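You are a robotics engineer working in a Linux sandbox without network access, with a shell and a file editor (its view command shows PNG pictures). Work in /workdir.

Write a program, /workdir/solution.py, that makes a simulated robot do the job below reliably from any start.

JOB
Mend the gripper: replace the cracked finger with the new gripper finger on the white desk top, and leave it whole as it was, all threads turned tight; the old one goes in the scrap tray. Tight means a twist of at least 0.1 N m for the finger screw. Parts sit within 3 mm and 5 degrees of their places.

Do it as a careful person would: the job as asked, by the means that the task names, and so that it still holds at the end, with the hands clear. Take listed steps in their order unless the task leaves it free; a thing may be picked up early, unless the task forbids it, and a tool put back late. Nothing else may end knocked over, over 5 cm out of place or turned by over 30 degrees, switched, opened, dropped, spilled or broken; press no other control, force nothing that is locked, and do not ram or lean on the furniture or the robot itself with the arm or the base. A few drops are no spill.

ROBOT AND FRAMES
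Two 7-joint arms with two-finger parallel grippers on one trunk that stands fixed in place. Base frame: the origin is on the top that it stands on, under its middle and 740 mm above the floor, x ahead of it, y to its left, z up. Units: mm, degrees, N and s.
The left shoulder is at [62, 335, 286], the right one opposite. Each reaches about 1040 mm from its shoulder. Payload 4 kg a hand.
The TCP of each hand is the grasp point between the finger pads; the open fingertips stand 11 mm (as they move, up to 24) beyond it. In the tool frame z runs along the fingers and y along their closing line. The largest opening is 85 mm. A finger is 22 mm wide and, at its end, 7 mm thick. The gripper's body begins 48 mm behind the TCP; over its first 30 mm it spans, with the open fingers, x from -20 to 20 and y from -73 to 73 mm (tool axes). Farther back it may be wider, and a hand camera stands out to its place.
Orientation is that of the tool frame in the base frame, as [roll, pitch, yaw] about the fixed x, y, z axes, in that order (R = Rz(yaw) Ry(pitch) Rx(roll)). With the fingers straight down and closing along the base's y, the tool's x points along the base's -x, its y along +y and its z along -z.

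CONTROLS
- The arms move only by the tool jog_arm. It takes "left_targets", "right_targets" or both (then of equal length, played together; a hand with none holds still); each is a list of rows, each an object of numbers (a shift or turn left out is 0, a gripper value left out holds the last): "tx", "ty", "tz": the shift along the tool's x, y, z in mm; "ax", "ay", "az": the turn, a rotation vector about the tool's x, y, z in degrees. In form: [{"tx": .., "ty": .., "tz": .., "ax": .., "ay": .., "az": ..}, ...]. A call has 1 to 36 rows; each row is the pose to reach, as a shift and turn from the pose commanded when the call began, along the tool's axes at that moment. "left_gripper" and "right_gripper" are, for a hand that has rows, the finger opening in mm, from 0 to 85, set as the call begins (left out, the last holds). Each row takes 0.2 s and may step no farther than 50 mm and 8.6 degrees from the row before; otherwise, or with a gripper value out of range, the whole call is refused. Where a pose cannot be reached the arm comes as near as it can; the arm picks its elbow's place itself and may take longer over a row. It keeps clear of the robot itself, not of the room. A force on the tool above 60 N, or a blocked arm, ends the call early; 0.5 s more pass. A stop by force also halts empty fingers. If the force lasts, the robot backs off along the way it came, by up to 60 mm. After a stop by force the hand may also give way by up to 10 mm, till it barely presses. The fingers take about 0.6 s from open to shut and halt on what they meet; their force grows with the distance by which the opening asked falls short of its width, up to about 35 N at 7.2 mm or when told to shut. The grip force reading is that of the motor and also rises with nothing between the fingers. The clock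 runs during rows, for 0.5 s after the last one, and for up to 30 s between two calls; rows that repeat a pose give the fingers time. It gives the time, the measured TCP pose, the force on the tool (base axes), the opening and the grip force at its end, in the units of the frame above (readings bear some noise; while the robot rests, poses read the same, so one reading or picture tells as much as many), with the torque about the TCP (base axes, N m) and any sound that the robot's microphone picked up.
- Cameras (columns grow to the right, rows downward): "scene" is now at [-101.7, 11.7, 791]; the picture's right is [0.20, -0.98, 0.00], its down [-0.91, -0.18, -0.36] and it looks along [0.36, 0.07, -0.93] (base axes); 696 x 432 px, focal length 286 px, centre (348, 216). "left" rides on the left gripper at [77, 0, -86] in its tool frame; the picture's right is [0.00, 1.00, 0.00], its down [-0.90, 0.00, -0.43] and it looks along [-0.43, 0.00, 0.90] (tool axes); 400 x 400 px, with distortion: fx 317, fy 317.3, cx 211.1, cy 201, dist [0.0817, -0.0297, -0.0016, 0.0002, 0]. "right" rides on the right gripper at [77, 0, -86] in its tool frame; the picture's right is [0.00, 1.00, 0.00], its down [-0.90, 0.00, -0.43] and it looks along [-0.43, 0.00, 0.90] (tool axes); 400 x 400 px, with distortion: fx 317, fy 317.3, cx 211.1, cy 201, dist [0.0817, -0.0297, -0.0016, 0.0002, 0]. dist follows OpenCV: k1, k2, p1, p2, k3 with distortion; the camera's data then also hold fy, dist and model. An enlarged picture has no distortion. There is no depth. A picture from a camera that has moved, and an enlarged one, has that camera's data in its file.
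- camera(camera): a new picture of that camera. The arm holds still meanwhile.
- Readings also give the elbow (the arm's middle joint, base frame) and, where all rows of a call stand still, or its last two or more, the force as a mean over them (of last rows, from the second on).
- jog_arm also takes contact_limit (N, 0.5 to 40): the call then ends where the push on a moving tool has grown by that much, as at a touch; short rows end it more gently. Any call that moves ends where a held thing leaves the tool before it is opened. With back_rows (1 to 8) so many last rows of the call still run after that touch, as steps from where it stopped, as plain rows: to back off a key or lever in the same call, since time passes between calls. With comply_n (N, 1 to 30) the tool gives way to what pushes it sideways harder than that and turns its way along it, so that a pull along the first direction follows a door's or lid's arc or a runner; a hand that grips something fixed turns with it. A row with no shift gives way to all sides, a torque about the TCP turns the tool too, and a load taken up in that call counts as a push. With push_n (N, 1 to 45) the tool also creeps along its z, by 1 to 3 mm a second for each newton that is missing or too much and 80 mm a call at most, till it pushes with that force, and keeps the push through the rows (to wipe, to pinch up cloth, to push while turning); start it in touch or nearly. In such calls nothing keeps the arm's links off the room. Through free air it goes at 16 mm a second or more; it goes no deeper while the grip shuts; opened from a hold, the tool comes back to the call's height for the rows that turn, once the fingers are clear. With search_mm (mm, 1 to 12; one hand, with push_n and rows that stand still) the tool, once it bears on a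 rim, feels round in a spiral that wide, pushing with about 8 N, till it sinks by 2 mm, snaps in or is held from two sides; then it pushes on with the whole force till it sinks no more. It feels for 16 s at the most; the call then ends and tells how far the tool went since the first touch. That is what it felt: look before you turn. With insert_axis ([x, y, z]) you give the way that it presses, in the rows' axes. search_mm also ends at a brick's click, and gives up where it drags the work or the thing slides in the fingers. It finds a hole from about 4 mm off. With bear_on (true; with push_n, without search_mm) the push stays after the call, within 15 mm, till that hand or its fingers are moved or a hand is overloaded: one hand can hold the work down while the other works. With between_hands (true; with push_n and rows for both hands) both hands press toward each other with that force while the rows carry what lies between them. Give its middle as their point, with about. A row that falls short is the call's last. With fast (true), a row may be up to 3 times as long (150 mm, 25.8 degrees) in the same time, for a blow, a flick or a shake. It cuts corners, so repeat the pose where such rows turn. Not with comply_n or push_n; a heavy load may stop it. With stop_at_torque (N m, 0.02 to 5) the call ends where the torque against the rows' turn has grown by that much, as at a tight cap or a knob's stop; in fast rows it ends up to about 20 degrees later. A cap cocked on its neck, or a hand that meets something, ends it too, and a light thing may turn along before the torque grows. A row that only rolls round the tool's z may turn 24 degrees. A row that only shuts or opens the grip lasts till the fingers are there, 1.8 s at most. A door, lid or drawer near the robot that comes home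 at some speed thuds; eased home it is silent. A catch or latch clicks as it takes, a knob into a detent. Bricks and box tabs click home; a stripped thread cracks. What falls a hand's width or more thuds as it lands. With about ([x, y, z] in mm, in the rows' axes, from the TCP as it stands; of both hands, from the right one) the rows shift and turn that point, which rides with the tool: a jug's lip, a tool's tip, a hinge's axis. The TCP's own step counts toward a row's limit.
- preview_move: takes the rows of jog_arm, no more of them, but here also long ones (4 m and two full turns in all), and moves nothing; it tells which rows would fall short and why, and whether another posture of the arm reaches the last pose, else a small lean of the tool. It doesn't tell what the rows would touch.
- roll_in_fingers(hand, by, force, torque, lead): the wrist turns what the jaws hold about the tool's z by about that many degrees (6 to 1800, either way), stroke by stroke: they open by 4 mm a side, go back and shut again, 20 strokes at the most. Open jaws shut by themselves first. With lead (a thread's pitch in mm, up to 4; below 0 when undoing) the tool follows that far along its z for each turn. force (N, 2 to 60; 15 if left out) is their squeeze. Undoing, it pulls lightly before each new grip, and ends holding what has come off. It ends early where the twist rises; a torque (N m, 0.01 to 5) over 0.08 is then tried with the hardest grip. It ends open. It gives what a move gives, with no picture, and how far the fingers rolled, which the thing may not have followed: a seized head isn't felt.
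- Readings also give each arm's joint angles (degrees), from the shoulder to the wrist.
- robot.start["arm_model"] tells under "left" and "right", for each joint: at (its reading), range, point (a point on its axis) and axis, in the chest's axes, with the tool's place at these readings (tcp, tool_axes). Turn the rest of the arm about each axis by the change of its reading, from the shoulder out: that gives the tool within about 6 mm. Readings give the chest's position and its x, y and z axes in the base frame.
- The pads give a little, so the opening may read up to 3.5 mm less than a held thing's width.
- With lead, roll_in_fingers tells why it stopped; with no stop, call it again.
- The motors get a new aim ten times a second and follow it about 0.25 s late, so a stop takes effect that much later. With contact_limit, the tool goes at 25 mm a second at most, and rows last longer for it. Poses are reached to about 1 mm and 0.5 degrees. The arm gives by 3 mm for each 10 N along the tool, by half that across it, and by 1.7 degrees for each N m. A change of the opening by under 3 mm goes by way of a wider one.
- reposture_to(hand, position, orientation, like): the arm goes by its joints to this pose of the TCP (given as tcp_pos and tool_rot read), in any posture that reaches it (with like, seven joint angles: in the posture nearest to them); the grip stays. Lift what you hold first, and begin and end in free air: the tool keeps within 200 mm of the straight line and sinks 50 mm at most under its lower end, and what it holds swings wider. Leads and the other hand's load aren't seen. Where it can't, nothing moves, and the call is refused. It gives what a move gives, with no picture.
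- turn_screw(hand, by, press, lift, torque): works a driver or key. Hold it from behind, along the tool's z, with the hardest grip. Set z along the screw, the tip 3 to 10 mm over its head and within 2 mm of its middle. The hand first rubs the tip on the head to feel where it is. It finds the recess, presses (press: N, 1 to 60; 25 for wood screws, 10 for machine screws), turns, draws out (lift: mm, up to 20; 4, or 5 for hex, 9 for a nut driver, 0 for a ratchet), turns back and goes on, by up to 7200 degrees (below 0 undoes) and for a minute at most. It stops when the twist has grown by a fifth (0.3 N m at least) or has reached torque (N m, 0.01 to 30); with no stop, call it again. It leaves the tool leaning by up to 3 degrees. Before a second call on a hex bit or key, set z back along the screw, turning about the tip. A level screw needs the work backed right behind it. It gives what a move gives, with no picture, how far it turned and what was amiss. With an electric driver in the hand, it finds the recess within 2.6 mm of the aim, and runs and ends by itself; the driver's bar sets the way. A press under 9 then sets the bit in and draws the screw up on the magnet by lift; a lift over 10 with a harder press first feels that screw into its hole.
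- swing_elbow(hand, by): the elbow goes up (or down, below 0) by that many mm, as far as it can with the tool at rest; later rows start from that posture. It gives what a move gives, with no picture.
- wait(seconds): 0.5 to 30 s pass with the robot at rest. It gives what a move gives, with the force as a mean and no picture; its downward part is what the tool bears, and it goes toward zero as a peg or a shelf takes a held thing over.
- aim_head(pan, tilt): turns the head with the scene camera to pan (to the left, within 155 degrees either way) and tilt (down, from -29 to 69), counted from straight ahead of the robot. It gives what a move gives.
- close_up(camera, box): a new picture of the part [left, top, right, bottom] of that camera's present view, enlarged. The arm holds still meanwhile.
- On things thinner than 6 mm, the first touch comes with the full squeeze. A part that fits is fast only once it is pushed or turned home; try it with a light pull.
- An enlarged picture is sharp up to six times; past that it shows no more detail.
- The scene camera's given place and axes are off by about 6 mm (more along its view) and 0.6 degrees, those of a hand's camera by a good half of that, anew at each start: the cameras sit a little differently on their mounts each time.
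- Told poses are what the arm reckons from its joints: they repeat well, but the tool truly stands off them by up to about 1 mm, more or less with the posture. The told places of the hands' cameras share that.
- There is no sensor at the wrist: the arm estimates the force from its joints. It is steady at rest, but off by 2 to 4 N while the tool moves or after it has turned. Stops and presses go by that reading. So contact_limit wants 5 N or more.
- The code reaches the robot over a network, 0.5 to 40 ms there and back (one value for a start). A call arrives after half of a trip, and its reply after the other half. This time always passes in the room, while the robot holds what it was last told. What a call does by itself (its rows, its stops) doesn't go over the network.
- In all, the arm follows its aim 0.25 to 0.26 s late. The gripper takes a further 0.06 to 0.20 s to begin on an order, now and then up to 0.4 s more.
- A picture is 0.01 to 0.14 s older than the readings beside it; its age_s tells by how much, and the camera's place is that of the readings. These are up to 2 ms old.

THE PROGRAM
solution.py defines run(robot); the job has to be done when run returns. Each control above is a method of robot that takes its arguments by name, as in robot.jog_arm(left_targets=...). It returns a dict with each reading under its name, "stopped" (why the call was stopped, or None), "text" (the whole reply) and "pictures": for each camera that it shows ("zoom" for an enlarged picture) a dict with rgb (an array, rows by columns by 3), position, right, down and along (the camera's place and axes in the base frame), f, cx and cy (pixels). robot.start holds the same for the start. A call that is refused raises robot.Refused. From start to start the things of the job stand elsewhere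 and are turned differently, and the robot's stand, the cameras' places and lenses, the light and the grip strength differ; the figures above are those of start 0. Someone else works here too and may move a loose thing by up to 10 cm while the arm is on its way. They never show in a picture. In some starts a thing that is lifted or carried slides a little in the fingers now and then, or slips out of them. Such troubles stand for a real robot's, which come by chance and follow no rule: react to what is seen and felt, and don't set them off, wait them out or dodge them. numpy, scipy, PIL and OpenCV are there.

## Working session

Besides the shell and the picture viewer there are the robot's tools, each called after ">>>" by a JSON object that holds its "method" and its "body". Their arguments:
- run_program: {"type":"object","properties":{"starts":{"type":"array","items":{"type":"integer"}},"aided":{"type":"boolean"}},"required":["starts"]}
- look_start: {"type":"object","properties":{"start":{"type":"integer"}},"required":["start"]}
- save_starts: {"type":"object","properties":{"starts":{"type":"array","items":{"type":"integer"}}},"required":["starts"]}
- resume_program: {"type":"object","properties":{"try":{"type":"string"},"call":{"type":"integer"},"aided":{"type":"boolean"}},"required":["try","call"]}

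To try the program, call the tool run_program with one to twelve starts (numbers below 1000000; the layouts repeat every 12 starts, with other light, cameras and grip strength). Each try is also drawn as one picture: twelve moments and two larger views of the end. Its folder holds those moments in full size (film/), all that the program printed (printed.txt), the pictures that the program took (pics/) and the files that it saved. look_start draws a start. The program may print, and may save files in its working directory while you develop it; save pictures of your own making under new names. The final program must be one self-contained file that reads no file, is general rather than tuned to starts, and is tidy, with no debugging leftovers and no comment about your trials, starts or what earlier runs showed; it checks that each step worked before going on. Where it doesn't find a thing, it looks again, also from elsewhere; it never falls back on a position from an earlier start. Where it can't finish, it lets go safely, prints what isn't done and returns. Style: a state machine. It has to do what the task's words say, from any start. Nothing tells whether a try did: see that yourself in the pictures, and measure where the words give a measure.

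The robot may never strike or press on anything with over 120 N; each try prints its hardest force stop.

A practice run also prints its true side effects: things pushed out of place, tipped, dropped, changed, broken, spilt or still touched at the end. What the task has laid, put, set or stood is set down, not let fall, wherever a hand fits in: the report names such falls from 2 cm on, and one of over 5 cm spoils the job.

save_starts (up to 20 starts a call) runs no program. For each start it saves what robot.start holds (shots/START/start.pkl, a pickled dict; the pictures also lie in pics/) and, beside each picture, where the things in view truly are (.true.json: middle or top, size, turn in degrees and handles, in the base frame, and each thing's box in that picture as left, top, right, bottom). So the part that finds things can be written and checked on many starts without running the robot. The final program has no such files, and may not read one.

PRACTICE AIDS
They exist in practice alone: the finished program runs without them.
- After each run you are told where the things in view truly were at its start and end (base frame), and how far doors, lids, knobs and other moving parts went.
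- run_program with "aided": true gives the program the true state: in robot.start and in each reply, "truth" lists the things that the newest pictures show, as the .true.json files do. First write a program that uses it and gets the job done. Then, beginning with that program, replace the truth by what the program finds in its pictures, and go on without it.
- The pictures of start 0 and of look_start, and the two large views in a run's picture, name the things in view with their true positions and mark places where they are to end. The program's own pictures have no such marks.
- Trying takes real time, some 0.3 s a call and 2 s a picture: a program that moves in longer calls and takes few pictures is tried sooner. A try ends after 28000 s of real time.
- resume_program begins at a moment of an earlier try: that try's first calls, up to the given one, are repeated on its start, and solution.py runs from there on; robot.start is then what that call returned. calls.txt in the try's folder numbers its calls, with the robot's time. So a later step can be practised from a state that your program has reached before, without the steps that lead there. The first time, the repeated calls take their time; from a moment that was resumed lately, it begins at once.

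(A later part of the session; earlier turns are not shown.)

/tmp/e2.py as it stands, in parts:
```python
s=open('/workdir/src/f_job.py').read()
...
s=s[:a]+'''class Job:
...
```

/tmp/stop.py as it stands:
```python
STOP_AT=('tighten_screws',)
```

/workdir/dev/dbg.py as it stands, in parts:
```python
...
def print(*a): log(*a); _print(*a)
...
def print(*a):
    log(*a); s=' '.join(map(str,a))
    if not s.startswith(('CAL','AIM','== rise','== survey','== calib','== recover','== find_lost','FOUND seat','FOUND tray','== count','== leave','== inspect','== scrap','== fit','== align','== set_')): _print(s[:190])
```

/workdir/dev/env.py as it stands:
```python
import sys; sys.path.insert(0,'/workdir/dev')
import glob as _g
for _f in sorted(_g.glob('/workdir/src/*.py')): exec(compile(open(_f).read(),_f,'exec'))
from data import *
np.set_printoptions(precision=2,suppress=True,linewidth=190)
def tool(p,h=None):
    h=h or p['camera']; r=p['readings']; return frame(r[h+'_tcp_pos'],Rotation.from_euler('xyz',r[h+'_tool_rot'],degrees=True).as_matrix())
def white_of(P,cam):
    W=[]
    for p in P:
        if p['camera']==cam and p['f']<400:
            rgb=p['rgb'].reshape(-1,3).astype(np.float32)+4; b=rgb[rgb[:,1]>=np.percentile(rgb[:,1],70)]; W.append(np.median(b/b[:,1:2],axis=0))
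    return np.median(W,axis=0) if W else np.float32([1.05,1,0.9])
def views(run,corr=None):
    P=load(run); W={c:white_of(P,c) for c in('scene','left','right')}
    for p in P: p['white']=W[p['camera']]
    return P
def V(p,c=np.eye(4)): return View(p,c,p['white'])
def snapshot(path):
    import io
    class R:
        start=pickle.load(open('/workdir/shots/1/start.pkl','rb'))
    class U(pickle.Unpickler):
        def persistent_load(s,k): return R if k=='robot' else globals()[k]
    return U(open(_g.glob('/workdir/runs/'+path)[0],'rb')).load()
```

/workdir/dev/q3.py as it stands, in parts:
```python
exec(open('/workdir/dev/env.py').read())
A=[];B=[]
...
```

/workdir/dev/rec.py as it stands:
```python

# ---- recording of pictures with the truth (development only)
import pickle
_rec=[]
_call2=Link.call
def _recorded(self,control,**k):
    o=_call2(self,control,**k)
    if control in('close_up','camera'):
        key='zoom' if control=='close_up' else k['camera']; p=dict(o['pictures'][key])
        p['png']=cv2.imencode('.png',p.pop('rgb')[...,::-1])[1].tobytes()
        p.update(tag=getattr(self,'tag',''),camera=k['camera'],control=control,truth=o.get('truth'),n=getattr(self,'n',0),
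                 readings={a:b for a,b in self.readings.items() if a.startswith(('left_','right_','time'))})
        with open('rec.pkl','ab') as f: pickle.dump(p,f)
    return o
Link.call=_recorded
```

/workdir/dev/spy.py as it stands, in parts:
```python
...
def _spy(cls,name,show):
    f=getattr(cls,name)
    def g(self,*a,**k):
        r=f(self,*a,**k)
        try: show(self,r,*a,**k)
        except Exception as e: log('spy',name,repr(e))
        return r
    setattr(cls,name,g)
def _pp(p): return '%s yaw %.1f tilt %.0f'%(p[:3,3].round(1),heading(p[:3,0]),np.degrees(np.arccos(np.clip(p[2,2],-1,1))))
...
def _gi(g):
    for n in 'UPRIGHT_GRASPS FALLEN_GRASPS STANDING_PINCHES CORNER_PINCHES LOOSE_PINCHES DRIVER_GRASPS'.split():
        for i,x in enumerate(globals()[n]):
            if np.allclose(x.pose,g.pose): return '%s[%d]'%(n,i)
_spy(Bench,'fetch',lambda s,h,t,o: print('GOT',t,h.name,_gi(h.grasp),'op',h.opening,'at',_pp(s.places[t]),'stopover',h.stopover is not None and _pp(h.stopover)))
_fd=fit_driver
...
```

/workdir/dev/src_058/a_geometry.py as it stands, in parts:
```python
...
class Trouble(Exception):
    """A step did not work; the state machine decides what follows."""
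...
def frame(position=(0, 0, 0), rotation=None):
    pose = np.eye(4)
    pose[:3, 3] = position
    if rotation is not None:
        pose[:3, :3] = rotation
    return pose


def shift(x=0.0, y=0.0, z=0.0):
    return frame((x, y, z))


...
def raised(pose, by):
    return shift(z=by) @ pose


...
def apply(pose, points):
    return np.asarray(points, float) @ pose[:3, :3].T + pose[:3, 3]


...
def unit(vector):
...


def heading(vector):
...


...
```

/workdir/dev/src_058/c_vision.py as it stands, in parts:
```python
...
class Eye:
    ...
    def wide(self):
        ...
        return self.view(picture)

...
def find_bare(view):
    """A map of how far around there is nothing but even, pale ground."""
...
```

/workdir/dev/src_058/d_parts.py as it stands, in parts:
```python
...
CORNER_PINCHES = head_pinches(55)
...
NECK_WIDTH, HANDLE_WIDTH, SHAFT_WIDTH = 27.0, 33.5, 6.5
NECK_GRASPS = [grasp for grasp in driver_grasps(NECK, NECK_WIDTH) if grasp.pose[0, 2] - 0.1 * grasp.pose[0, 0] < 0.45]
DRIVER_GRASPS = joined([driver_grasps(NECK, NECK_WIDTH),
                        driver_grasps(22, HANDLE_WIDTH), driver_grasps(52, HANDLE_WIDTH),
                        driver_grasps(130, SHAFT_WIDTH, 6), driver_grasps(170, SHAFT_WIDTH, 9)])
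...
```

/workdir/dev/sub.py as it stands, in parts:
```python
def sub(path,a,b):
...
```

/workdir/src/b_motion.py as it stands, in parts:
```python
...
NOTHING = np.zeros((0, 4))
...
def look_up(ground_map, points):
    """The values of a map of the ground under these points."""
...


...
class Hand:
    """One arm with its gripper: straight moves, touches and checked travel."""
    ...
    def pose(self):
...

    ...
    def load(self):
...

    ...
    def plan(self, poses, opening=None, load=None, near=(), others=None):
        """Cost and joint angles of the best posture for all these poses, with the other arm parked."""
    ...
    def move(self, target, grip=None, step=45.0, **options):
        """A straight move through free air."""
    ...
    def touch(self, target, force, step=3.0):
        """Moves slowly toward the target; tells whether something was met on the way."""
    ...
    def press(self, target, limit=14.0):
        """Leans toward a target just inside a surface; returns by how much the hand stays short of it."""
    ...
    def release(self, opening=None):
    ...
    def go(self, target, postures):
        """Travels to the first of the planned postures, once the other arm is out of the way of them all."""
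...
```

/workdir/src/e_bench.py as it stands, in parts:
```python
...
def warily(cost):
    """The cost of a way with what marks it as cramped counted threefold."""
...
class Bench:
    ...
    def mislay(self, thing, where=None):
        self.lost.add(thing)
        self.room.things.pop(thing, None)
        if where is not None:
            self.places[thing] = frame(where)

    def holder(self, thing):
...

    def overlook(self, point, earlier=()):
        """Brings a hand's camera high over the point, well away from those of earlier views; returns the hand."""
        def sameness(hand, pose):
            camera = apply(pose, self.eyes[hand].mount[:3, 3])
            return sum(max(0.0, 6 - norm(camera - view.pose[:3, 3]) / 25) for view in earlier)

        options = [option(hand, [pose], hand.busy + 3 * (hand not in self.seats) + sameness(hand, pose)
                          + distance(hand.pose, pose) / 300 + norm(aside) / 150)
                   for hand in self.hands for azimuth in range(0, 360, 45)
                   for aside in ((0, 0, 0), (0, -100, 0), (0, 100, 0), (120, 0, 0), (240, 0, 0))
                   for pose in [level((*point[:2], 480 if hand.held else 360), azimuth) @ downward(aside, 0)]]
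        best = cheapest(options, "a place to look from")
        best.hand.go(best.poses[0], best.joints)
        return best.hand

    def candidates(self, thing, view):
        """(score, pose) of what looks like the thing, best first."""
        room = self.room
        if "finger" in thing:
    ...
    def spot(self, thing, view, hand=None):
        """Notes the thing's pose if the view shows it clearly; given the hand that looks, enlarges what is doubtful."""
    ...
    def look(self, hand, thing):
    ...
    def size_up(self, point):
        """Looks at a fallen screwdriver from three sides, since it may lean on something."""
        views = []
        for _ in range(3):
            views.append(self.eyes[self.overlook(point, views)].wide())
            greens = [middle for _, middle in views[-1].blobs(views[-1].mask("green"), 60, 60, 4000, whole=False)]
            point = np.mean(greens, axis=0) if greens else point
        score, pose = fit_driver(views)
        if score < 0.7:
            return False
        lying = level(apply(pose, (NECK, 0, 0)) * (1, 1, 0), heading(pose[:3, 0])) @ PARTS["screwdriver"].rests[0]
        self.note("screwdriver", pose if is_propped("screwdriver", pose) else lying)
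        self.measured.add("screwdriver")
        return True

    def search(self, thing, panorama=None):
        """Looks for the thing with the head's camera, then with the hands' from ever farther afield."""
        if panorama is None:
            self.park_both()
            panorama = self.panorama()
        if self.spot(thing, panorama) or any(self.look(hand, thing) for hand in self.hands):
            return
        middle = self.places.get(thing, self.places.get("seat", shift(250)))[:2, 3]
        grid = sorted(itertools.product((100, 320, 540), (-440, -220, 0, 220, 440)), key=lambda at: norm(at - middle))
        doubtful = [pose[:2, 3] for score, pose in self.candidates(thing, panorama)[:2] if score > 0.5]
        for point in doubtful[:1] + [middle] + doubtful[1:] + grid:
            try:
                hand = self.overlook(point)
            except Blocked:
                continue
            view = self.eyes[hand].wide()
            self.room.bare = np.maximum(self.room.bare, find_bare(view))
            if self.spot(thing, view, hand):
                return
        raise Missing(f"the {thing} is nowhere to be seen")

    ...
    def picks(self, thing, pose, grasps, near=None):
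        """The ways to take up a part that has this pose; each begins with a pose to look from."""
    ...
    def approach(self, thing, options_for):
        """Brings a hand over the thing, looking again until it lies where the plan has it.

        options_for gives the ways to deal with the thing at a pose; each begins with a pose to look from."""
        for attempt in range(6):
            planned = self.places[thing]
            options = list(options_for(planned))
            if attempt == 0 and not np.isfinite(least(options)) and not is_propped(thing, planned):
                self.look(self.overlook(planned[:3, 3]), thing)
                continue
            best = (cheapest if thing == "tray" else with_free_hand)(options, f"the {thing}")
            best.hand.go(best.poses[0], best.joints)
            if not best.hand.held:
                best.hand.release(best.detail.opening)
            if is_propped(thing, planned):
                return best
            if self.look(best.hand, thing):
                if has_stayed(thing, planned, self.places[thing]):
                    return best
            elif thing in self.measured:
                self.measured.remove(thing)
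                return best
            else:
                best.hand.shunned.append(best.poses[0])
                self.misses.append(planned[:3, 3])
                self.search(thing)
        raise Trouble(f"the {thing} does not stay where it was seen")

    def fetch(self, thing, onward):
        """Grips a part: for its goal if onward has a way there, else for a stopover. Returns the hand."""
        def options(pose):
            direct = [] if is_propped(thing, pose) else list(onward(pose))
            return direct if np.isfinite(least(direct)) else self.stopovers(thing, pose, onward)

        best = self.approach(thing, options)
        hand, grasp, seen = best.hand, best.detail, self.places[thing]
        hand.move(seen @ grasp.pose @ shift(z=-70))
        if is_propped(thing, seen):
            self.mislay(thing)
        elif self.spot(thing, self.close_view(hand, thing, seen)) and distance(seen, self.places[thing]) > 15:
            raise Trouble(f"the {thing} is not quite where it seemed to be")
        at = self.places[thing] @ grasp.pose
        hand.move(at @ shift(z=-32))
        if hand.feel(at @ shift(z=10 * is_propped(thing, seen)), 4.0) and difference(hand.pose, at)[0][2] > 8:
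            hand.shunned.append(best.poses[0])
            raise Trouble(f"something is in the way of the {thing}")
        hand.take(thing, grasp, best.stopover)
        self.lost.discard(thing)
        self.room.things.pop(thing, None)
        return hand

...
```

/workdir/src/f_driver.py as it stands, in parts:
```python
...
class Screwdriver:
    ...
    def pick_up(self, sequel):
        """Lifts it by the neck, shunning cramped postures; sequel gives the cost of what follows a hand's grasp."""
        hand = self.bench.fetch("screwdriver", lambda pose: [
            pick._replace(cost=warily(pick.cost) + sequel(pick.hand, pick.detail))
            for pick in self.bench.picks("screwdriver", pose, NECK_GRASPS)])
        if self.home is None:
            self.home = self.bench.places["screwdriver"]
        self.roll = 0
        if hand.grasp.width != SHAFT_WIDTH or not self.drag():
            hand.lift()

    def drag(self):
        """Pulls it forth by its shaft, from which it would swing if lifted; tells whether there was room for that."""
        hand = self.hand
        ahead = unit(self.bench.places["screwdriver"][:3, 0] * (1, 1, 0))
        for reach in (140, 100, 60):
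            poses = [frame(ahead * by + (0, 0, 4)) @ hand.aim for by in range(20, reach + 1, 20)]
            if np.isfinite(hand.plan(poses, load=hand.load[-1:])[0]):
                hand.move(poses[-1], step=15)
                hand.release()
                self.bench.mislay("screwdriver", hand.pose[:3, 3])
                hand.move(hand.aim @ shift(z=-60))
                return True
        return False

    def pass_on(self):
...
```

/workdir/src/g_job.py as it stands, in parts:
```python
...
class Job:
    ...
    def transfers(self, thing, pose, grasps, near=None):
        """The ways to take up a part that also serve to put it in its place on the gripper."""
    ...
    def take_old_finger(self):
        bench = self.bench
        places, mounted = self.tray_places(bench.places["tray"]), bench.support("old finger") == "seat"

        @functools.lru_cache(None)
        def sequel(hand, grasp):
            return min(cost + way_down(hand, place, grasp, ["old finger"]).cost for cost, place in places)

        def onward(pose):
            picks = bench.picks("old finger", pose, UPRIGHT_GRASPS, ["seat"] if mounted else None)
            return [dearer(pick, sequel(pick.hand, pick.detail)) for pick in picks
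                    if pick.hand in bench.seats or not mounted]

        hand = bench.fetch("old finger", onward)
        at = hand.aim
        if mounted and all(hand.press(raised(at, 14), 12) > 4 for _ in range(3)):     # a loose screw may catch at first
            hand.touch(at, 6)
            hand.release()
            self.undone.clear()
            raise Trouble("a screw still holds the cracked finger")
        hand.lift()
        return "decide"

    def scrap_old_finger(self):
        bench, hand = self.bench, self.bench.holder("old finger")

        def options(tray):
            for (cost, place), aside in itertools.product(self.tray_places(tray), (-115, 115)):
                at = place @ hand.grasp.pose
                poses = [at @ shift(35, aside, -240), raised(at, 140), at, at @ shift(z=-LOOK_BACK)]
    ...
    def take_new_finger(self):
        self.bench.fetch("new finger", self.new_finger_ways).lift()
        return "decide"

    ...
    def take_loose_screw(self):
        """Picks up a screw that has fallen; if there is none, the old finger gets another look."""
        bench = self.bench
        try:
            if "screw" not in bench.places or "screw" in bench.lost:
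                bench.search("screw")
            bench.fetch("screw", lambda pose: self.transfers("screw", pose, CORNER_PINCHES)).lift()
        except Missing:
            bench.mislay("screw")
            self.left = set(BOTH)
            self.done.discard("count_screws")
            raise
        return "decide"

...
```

View /workdir/runs/059_start98/film.png

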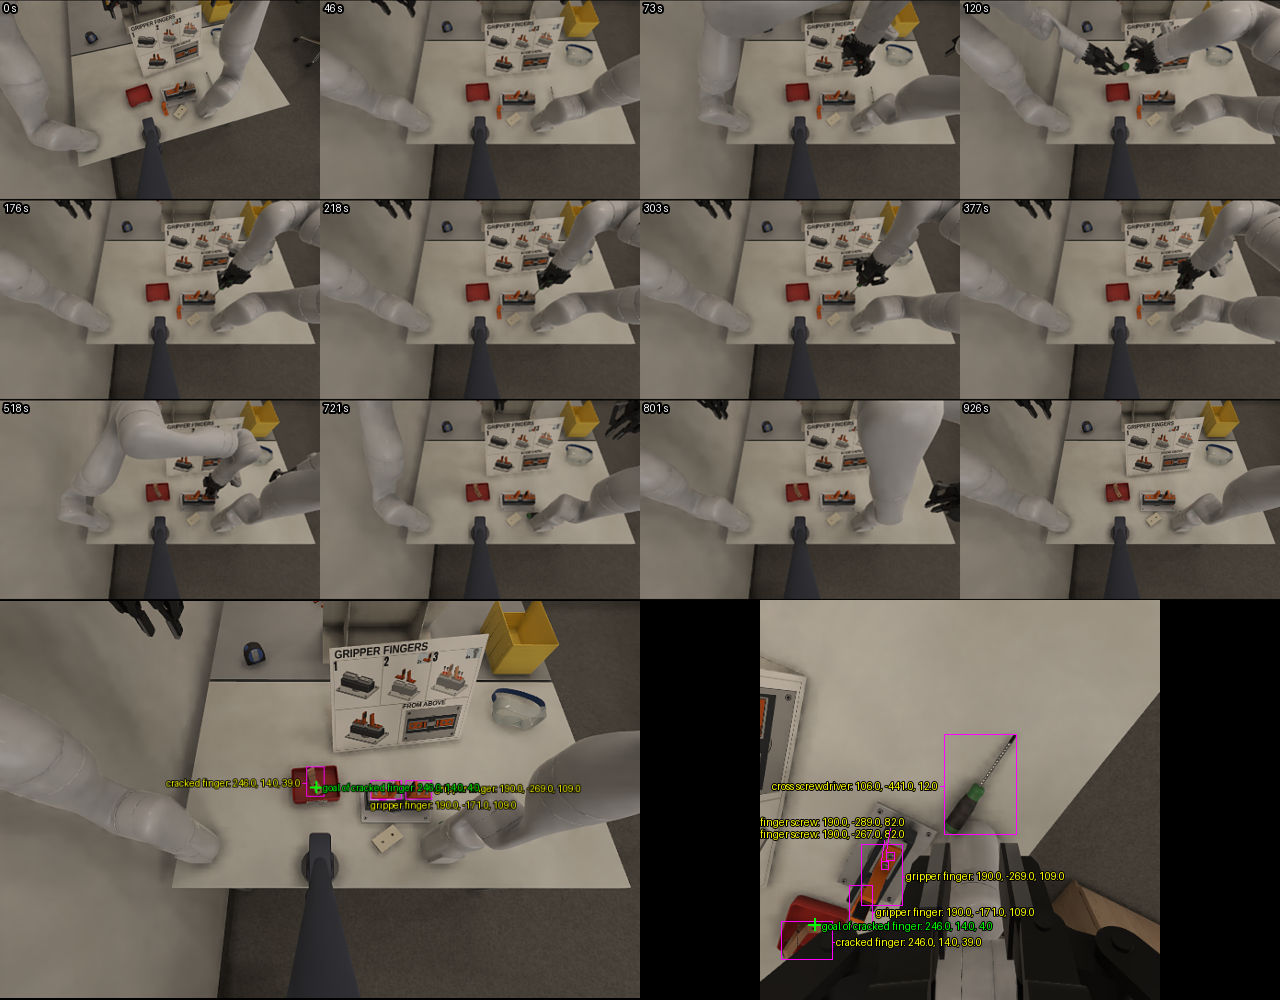

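```bash
cd /workdir; cat > /tmp/fix4.py <<'E'
import sys; sys.path.insert(0,'/workdir/dev')
from sub import sub
sub('e_bench.py','''    def fetch(self, thing, onward):
        """Grips a part: for its goal if onward has a way there, else for a stopover. Returns the hand."""''',
'''    def fetch(self, thing, onward, lift=Hand.lift):
        """Grips and lifts a part: for its goal if onward has a way there, else for a stopover."""''')
sub('e_bench.py','''        hand.move(seen @ grasp.pose @ shift(z=-70))
''','''        hand.shunned.append(best.poses[0])      # until it has worked
        hand.move(seen @ grasp.pose @ shift(z=-70))
''')
sub('e_bench.py','''            hand.shunned.append(best.poses[0])
            raise Trouble(f"something is in the way''','''            raise Trouble(f"something is in the way''')
sub('e_bench.py','''        self.room.things.pop(thing, None)
        return hand
''','''        self.room.things.pop(thing, None)
        lift(hand)
        hand.shunned.pop()
''')
sub('e_bench.py','''    def overlook(self, point, earlier=()):
        """Brings a hand's camera high over the point, well away from those of earlier views; returns the hand."""''',
'''    def overlook(self, point, earlier=()):
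        """Looks down on the point from high up, well away from the earlier views; returns the hand and its view."""''')
sub('e_bench.py','''        best.hand.go(best.poses[0], best.joints)
        return best.hand

''','''        best.hand.go(best.poses[0], best.joints)
        view = self.eyes[best.hand].wide()
        self.room.bare = np.maximum(self.room.bare, find_bare(view))
        return best.hand, view

''')
sub('e_bench.py','views.append(self.eyes[self.overlook(point, views)].wide())','views.append(self.overlook(point, views)[1])')
sub('e_bench.py','''                hand = self.overlook(point)
            except Blocked:
                continue
            view = self.eyes[hand].wide()
            self.room.bare = np.maximum(self.room.bare, find_bare(view))
''','''                hand, view = self.overlook(point)
            except Blocked:
                continue
''')
sub('e_bench.py','''                self.look(self.overlook(planned[:3, 3]), thing)
''','''                hand, view = self.overlook(planned[:3, 3])
                self.spot(thing, view, hand)
''')
sub('f_driver.py','''        hand = self.bench.fetch("screwdriver", lambda pose: [
            pick._replace(cost=warily(pick.cost) + sequel(pick.hand, pick.detail))
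            for pick in self.bench.picks("screwdriver", pose, NECK_GRASPS)])
        if self.home is None:
            self.home = self.bench.places["screwdriver"]
        self.roll = 0
        if hand.grasp.width != SHAFT_WIDTH or not self.drag():
            hand.lift()

    def drag(self):
        """Pulls it forth by its shaft, from which it would swing if lifted; tells whether there was room for that."""
        hand = self.hand
        ahead = unit(self.bench.places["screwdriver"][:3, 0] * (1, 1, 0))
        for reach in (140, 100, 60):
            poses = [frame(ahead * by + (0, 0, 4)) @ hand.aim for by in range(20, reach + 1, 20)]
            if np.isfinite(hand.plan(poses, load=hand.load[-1:])[0]):
                hand.move(poses[-1], step=15)
                hand.release()
                self.bench.mislay("screwdriver", hand.pose[:3, 3])
                hand.move(hand.aim @ shift(z=-60))
                return True
        return False
''','''        def onward(pose):
            return [pick._replace(cost=warily(pick.cost) + sequel(pick.hand, pick.detail))
                    for pick in self.bench.picks("screwdriver", pose, NECK_GRASPS)]

        self.bench.fetch("screwdriver", onward, self.lift)

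    def lift(self, hand):
        """Held by its shaft it would swing, so it is then pulled forth along the desk instead, if there is room."""
        place, self.roll = self.bench.places["screwdriver"], 0
        if self.home is None:
            self.home = place
        for reach in (160, 120, 80, 40) if hand.grasp.width == SHAFT_WIDTH else ():
            poses = [frame(unit(place[:3, 0] * (1, 1, 0)) * by + (0, 0, 4)) @ hand.aim for by in range(reach, 0, -20)]
            if np.isfinite(hand.plan(poses, load=hand.load[-1:])[0]):
                hand.move(poses[0], step=15)
                hand.release()
                self.bench.mislay("screwdriver", hand.pose[:3, 3])
                hand.move(hand.aim @ shift(z=-60))
                return
        hand.lift()
''')
sub('g_job.py','''        hand = bench.fetch("old finger", onward)
        at = hand.aim
        if mounted and all(hand.press(raised(at, 14), 12) > 4 for _ in range(3)):     # a loose screw may catch at first
            hand.touch(at, 6)
            hand.release()
            self.undone.clear()
            raise Trouble("a screw still holds the cracked finger")
        hand.lift()
        return "decide"
''','''        bench.fetch("old finger", onward, self.lift_off_seat if mounted else Hand.lift)
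        return "decide"

    def lift_off_seat(self, hand):
        """Begins with a few light pulls, since a loose screw may still catch in its thread."""
        at = hand.aim
        if all(hand.press(raised(at, 14), 12) > 4 for _ in range(3)):
            hand.touch(at, 6)
            hand.release()
            self.undone.clear()
            raise Trouble("a screw still holds the cracked finger")
        hand.lift()
''')
sub('g_job.py','self.bench.fetch("new finger", self.new_finger_ways).lift()','self.bench.fetch("new finger", self.new_finger_ways)')
sub('g_job.py','self.transfers("screw", pose, CORNER_PINCHES)).lift()','self.transfers("screw", pose, CORNER_PINCHES))')
sub('/workdir/dev/spy.py',"""_spy(Bench,'fetch',lambda s,h,t,o: print('GOT',t,h.name,_gi(h.grasp),'op',h.opening,'at',_pp(s.places[t]),'stopover',h.stopover is not None and _pp(h.stopover)))""",
"""_spy(Hand,'take',lambda h,r,t,*a: _gi(h.grasp) and t!='screw' and print('GOT',t,h.name,_gi(h.grasp),'op',h.opening,'at',h.pose[:3,3].round(),'stopover',h.stopover is not None and _pp(h.stopover)))""")
E
python3 /tmp/fix4.py; awk 'length>120{print FILENAME": "FNR}' src/*.py; grep -n "overlook\|\.fetch(" src/*.py; sed -n '/== take_old_finger call 212/,/== undo_screws call 231/p' runs/058_start89/log.txt | grep -v close_up | cut -c1-230 | tail -18;  dev/mkdev.sh runs/058_start98/snap_0310_find_lost.pkl /tmp/stop.py
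```

```text
src/e_bench.py:121:    def overlook(self, point, earlier=()):
src/e_bench.py:174:            views.append(self.overlook(point, views)[1])
src/e_bench.py:197:                hand, view = self.overlook(point)
src/e_bench.py:309:                hand, view = self.overlook(planned[:3, 3])
src/f_driver.py:123:        self.bench.fetch("screwdriver", onward, self.lift)
src/g_job.py:307:        bench.fetch("old finger", onward, self.lift_off_seat if mounted else Hand.lift)
src/g_job.py:338:        self.bench.fetch("new finger", self.new_finger_ways)
src/g_job.py:399:            bench.fetch("screw", lambda pose: self.transfers("screw", pose, CORNER_PINCHES))
CAND old finger [(0.98, '[189.4 -69.3  74. ] yaw -90.0 tilt 0')]
  222 jog_a t 489.3 r [189.4, -43.8, 181.0] [-180.0, -0.1, 90.0] F [-1.0, -0.2, 0.4] op 39.6 0.1 q [62, 11, -4, 121, 1, 48, 24]   
  223 jog_a t 491.4 r [189.5, -44.4, 148.9] [-180.0, -0.1, 90.0] F [-0.3, -1.9, 0.6] op 39.6 0.1 q [62, 14, -4, 124, 1, 42, 23]   
  224 jog_a t 492.5 r [189.6, -44.4, 148.9] [-179.9, -0.1, 90.0] F [-0.2, -0.7, 0.4] op 22.0 30.6 q [62, 14, -4, 124, 1, 42, 23]   
GOT old finger right UPRIGHT_GRASPS[1] op 22.0 at [189.4 -69.3  74. ] yaw -90.0 tilt 0 stopover False
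  225 jog_a t 494.0 r [189.1, -45.2, 152.9] [-180.0, -0.1, 90.1] F [-0.6, -1.2, -0.5] op 22.0 30.7 q [62, 14, -4, 124, 1, 42, 23]  STOP stopped in row 5 (right hand): the force on the tool changed by as much as was asked; the comm
PRESS short 10.10
  226 jog_a t 495.3 r [189.1, -45.8, 154.4] [180.0, 0.3, 90.0] F [1.7, -3.8, -0.9] op 22.0 30.7 q [62, 14, -4, 123, 2, 43, 23]  STOP stopped in row 4 (right hand): the force on the tool changed by as much as was asked; the command
PRESS short 8.71
  227 jog_a t 496.6 r [189.4, -46.1, 154.8] [-179.8, 0.4, 90.1] F [0.2, -2.6, 0.5] op 22.0 31.2 q [62, 14, -4, 123, 2, 43, 23]  STOP stopped in row 3 (right hand): the force on the tool changed by as much as was asked; the command
PRESS short 8.38
  228 jog_a t 497.8 r [189.7, -44.4, 152.0] [179.8, -0.1, 90.0] F [-0.2, -1.1, -1.5] op 22.0 30.6 q [62, 14, -4, 124, 2, 42, 23]  STOP stopped in row 3 (right hand): the force on the tool changed by as much as was asked; the comma
  229 jog_a t 498.9 r [189.7, -43.2, 152.0] [179.8, -0.6, 90.0] F [0.1, 0.1, -1.0] op 40.0 0.0 q [62, 14, -4, 124, 2, 42, 23]   
take_old_finger: a screw still holds the cracked finger
== recover call 229 t 499 cpu 17
  230 jog_a t 499.8 r [189.4, -44.3, 187.0] [179.8, -0.6, 90.0] F [-0.5, 0.6, -1.8] op 40.0 0.0 q [61, 10, -5, 121, 1, 49, 23]   
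  231 jog_a t 500.9 r [189.4, -43.5, 237.0] [179.8, -0.6, 89.9] F [-0.7, -0.3, -1.7] op 40.0 0.1 q [60, 6, -5, 115, 0, 59, 24]   
== undo_screws call 231 t 501 cpu 17
```

>>> {"method": "resume_program", "body": {"try": "058_start98", "call": 310, "aided": true}}

```text
start 98: the program ran to its end; ended at 986 s after 243 calls; force stops 0; side effects: none; picture: runs/060_start98/film.png
truly, at the start (base frame, mm): gripper finger middle [116.0, -109.0, 35.0], turned -176.0 degrees; gripper finger middle [190.0, -171.0, 109.0], turned 90.0 degrees; cracked finger middle [190.0, -269.0, 109.0], turned -90.0 degrees; scrap tray top [246.0, 14.0, 4.0], turned -85.0 degrees; leaflet middle [485.0, -238.0, 133.0], turned -83.0 degrees; safety goggles middle [530.0, -660.0, 37.0], turned -105.0 degrees; scrap tray middle [246.0, 14.0, 14.0], turned -85.0 degrees; cross screwdriver middle [189.0, -438.0, 15.0], turned -2.0 degrees
truly, at the end (base frame, mm): gripper finger middle [190.0, -269.0, 109.0], turned -90.0 degrees; gripper finger middle [190.0, -171.0, 109.0], turned 90.0 degrees; finger screw middle [190.0, -151.0, 77.0], turned -90.0 degrees; finger screw middle [190.0, -267.0, 82.0], turned -2.0 degrees; finger screw middle [190.0, -289.0, 82.0], turned 10.0 degrees; cracked finger middle [246.0, 14.0, 39.0], turned -150.0 degrees; scrap tray top [246.0, 14.0, 4.0], turned -85.0 degrees
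s slipped out of the fingers
FIT 0.95 [ 100.22 -264.31   22.98] [ 0.11 -0.99 -0.11]
== pick_driver call 347 t 651 cpu 9
GOT screwdriver left DRIVER_GRASPS[292] op 5.9 at [ 123. -425.   28.] stopover [ 320.  -110.1   17.7] yaw -90.0 tilt 3
pick_driver: the screwdriver has slipped out of the fingers
FIT 0.94 [  98.8  -266.08   21.35] [ 0.09 -0.99 -0.11]
== pick_driver call 376 t 702 cpu 16
GOT screwdriver right DRIVER_GRASPS[273] op 5.5 at [ 115. -407.   29.] stopover [ 320.  -190.1   17.7] yaw -90.0 tilt 3
FIT 0.86 [ 113.16 -305.74   22.94] [-0.05 -0.99 -0.11]
== pick_driver call 401 t 744 cpu 22
GOT screwdriver right DRIVER_GRASPS[62] op 24.4 at [ 114. -402.   30.] stopover False
pick_driver: the screwdriver has slipped out of the fingers
FIT 0.96 [ 120.63 -308.17   25.11] [-0.19 -0.97 -0.12]
== pick_driver call 426 t 777 cpu 25
pick_driver: the right hand fell short of its aim
== pick_driver call 435 t 790 cpu 26
pick_driver: the right hand fell short of its aim
== pick_driver call 444 t 807 cpu 27
pick_driver: the right hand fell short of its aim
== pick_driver call 453 t 824 cpu 28
pick_driver: the right hand fell short of its aim
== give_up call 462 t 839 cpu 29
== pick_driver call 462 t 839 cpu 29
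pick_driver: the right hand fell short of its aim
== pick_driver call 471 t 854 cpu 30
pick_driver: the right hand fell short of its aim
== pick_driver call 480 t 864 cpu 31
pick_driver: the right hand fell short of its aim
== pick_driver call 489 t 881 cpu 32
pick_driver: the right hand fell short of its aim
== pick_driver call 498 t 890 cpu 33
pick_driver: the right hand fell short of its aim
== pick_driver call 507 t 907 cpu 35
pick_driver: the right hand fell short of its aim
== pick_driver call 516 t 922 cpu 36
pick_driver: the right hand fell short of its aim
== pick_driver call 525 t 938 cpu 37
GOT screwdriver right DRIVER_GRASPS[63] op 24.4 at [ 106. -404.   29.] stopover False
pick_driver: the right hand fell short of its aim
recover: the right hand fell short of its aim
== pass_driver call 536 t 949 cpu 38
   REFUSED reposture_to reposture_to was refused: it found no way there; nothing moved
   REFUSED reposture_to reposture_to was refused: it found no way there; nothing moved
pass_driver: the screwdriver has slipped out of the fingers
FIT 0.83 [ 113.45 -311.4    23.27] [ 0.05 -0.99 -0.11]
== give_up call 550 t 979 cpu 41
Not done: tighten both screws; check that both screws are tight; check the work; put the screwdriver back.
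end call 551 t 985.9
```

```bash
cd /workdir; cat > /tmp/t5.py <<'E'
exec(open('/workdir/dev/env.py').read())
job=snapshot('060_start98/snap_0376_pick_driver.pkl'); b=job.bench; d=job.driver; room=b.room
place=b.places['screwdriver']; print(place[:3,3],heading(place[:3,0])); room.things.pop('screwdriver')
for hand,gi in ((b.hands[1],272),(b.hands[1],273),(b.hands[0],292)):
    g=DRIVER_GRASPS[gi]; hand.held='screwdriver'; hand.grasp=g; aim=place@g.pose
    for by in range(20,161,20):
        p=frame(unit(place[:3,0]*(1,1,0))*by+(0,0,4))@aim
        c,j=hand.plan([p],opening=6,load=hand.load[-1:]); c2,j2=hand.plan([p],opening=6,load=NOTHING)
        tip=apply(p,hand.load[-1,:3])
        print(hand.name,gi,by,'%.1f %.1f'%(c,c2),tip.round(0),'remote %.0f bare %.0f'%(look_up(room.remote,tip),look_up(room.bare,tip)),j2[0].round(0))
    hand.held=None
im=np.uint8(np.clip(room.bare*2,0,255))[::-1,::-1]; im=np.dstack([im,im,np.uint8(room.remote<0)[::-1,::-1]*255]); cv2.imwrite('/workdir/pics/m.png',cv2.resize(im,None,fx=2,fy=2))
E
python3 /tmp/t5.py; sed -n '/== pick_driver call 426/,/== pick_driver call 444/p' runs/060_start98/log.txt | grep -v close_up | cut -c1-330 | head -12
```

```text
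[  98.77 -265.7    17.71] -85.06481039040057
right 272 20 2.8 2.8 [ 118. -485.   11.] remote 25 bare 33 [-63.  43.   0. 135.  -2.  39. -24.]
right 272 40 inf inf [ 119. -505.   11.] remote 43 bare 41 [-64.  43.   0. 132.  -1.  42. -24.]
right 272 60 inf inf [ 121. -524.   11.] remote 62 bare 59 [-65.  43.   0. 128.   1.  45. -24.]
right 272 80 inf inf [ 123. -544.   11.] remote 81 bare 48 [-66.  44.   0. 125.   1.  48. -23.]
right 272 100 inf inf [ 125. -564.   11.] remote 100 bare 34 [-67.  44.   0. 121.   2.  51. -23.]
right 272 120 inf inf [ 126. -584.   11.] remote 119 bare 19 [-68.  45.   0. 118.   3.  54. -23.]
right 272 140 inf inf [ 128. -604.   11.] remote 139 bare 8 [-69.  46.   0. 114.   3.  56. -22.]
right 272 160 inf inf [ 130. -624.   11.] remote 159 bare 1 [-70.  47.   0. 110.   4.  59. -22.]
right 273 20 1.1 1.1 [ 118. -485.   11.] remote 25 bare 33 [-74.  43. -15. 135.  11.  40. 140.]
right 273 40 1.3 1.3 [ 119. -505.   11.] remote 43 bare 41 [-75.  44. -15. 132.  11.  43. 141.]
right 273 60 4.6 4.6 [ 121. -524.   11.] remote 62 bare 59 [-87.  47. -31. 128.  24.  50. 127.]
right 273 80 inf inf [ 123. -544.   11.] remote 81 bare 48 [-66.  44.   0. 125.   1.  48. 157.]
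right 273 100 inf inf [ 125. -564.   11.] remote 100 bare 34 [-67.  44.   0. 121.   2.  51. 157.]
right 273 120 inf inf [ 126. -584.   11.] remote 119 bare 19 [-68.  45.   0. 118.   3.  54. 157.]
right 273 140 inf inf [ 128. -604.   11.] remote 139 bare 8 [-69.  46.   0. 114.   3.  56. 158.]
right 273 160 inf inf [ 130. -624.   11.] remote 159 bare 1 [-70.  47.   0. 110.   4.  59. 158.]
left 292 20 2.1 2.1 [ 118. -485.   11.] remote 25 bare 33 [ 76.  78. -22.  22.   8.  70.   2.]
left 292 40 inf inf [ 119. -505.   11.] remote 43 bare 41 [nan nan nan nan nan nan nan]
left 292 60 inf inf [ 121. -524.   11.] remote 62 bare 59 [nan nan nan nan nan nan nan]
left 292 80 inf inf [ 123. -544.   11.] remote 81 bare 48 [nan nan nan nan nan nan nan]
left 292 100 inf inf [ 125. -564.   11.] remote 100 bare 34 [nan nan nan nan nan nan nan]
left 292 120 inf inf [ 126. -584.   11.] remote 119 bare 19 [nan nan nan nan nan nan nan]
left 292 140 inf inf [ 128. -604.   11.] remote 139 bare 8 [nan nan nan nan nan nan nan]
left 292 160 inf inf [ 130. -624.   11.] remote 159 bare 1 [nan nan nan nan nan nan nan]
== pick_driver call 426 t 777 cpu 25
  427 repos t 783.2 r [118.4, -483.9, 132.6] [-163.3, -32.9, 70.4] F [-0.1, -2.1, 0.5] op 20.0 0.2 q [-90, 30, -20, 123, 3, 65, 143] like [-90, 29, -20, 124, 3, 65, 142]  
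  428 jog_a t 784.1 r [118.4, -483.9, 132.6] [-163.3, -32.9, 70.4] F [0.1, -2.1, 0.4] op 46.0 0.0 q [-90, 30, -20, 123, 3, 65, 143]   
CAND screwdriver [(1.0, '[ 120.6 -304.2   17.7] yaw -100.6 tilt 3'), (0.95, '[ 103.3 -401.    18.1] yaw 81.6 tilt 3')]
  430 jog_a t 785.2 r [113.3, -444.7, 85.1] [-163.3, -33.0, 70.9] F [-0.6, -2.3, 1.0] op 46.0 0.1 q [-88, 35, -19, 132, 5, 51, 140]   
CAND screwdriver [(1.0, '[ 120.4 -304.4   17.7] yaw -100.4 tilt 3'), (0.78, '[ 103.7 -400.8   18. ] yaw 81.7 tilt 3')]
  432 jog_a t 786.0 r [109.3, -422.6, 54.1] [-163.2, -33.0, 70.9] F [-0.6, -1.1, -1.4] op 46.0 0.1 q [-87, 40, -17, 137, 7, 41, 139]   
  433 jog_a t 787.7 r [107.7, -410.7, 37.1] [-163.3, -33.0, 70.9] F [1.3, 0.0, 1.3] op 46.0 0.1 q [-85, 43, -16, 139, 8, 36, 138]   ["right hand out of reach, approached as far as the arm can: row 6 (row 6: the arm would meet the robot's body; short by 3.0 mm and 0.0 degrees)"]
pick_driver: the right hand fell short of its aim
== recover call 433 t 788 cpu 26
  434 jog_a t 788.6 r [110.6, -431.5, 65.8] [-163.4, -32.9, 71.0] F [0.8, 1.0, 0.6] op 46.0 0.0 q [-88, 38, -18, 135, 7, 45, 139]   
  435 jog_a t 789.7 r [111.1, -431.1, 115.5] [-163.4, -32.8, 71.0] F [1.1, 0.1, -1.3] op 46.0 0.1 q [-90, 29, -21, 133, 4, 56, 141]   
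```

View /workdir/pics/m.png

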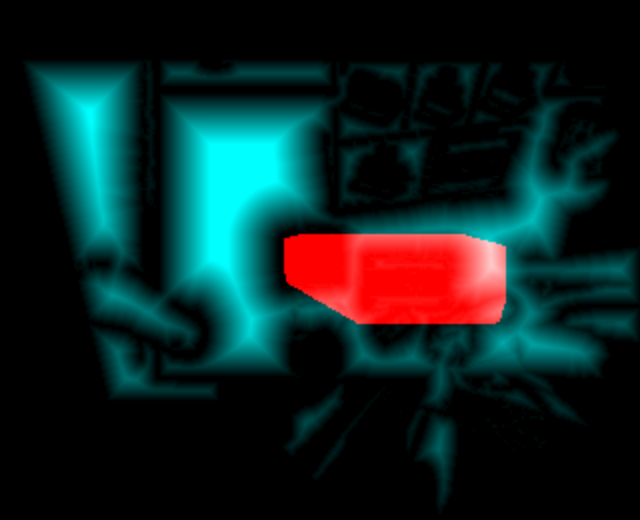

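```bash
cd /workdir && ls && ls dev && wc -l src/*.py && cat dev/mk.sh dev/mkdev.sh && ls runs | tail -20
```

```text
__pycache__
dev
mont.py
pics
runs
shots
solution.py
src
start0
c1.py
d1.py
d2.py
d3.py
d4.py
d5.py
data.py
dbg.py
dlib.py
drop.py
e1.py
e10.py
e11.py
e12.py
e13.py
e14.py
e15.py
e16.py
e17.py
e18.py
e19.py
e2.py
e20.py
e21.py
e3.py
e4.py
e5.py
e6.py
e7.py
e8.py
e9.py
ends.py
env.py
g1.py
g2.py
g3.py
k1.py
k2.py
lib.py
mk.sh
mkdev.sh
p1.py
p2.py
p3.py
p4.py
p5.py
p6.py
p7.py
p8.py
q1.py
q2.py
q3.py
rec.py
res.py
snap.py
spy.py
src_046
src_049
src_053
src_055
src_056
src_058
src_mid
strokes.py
sub.py
t1.py
v1.py
v2.py
v3.py
v4.py
v4.sh
v5.py
v6.py
v7.py
v8.py
v9.py
verdict.py
x1.py
x2.py
x3.py
   146 src/a_geometry.py
   447 src/b_motion.py
   459 src/c_vision.py
    96 src/d_parts.py
   375 src/e_bench.py
   338 src/f_driver.py
   448 src/g_job.py
  2309 total
#!/bin/bash
# usage: mk.sh extra files... ; builds solution.py from all of src + given files
cd /workdir; cat src/*.py "$@" > solution.py; python3 -m py_compile solution.py
#!/bin/bash
# usage: mkdev.sh [snapshot.pkl|-] [extra files]
cd /workdir; S=$1; shift
echo "" > /tmp/res.py
if [ -n "$S" ] && [ "$S" != "-" ]; then python3 -c "
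import base64,zlib;print('RESUME=%r'%base64.b64encode(zlib.compress(open('$S','rb').read())).decode())" > /tmp/res.py; fi
dev/mk.sh dev/dbg.py dev/rec.py dev/snap.py dev/spy.py /tmp/res.py "$@"
056_start91
056_start92
056_start93
056_start94
056_start95
057_start93
058_start100
058_start101
058_start102
058_start103
058_start87
058_start89
058_start93
058_start95
058_start96
058_start97
058_start98
058_start99
059_start98
060_start98
```

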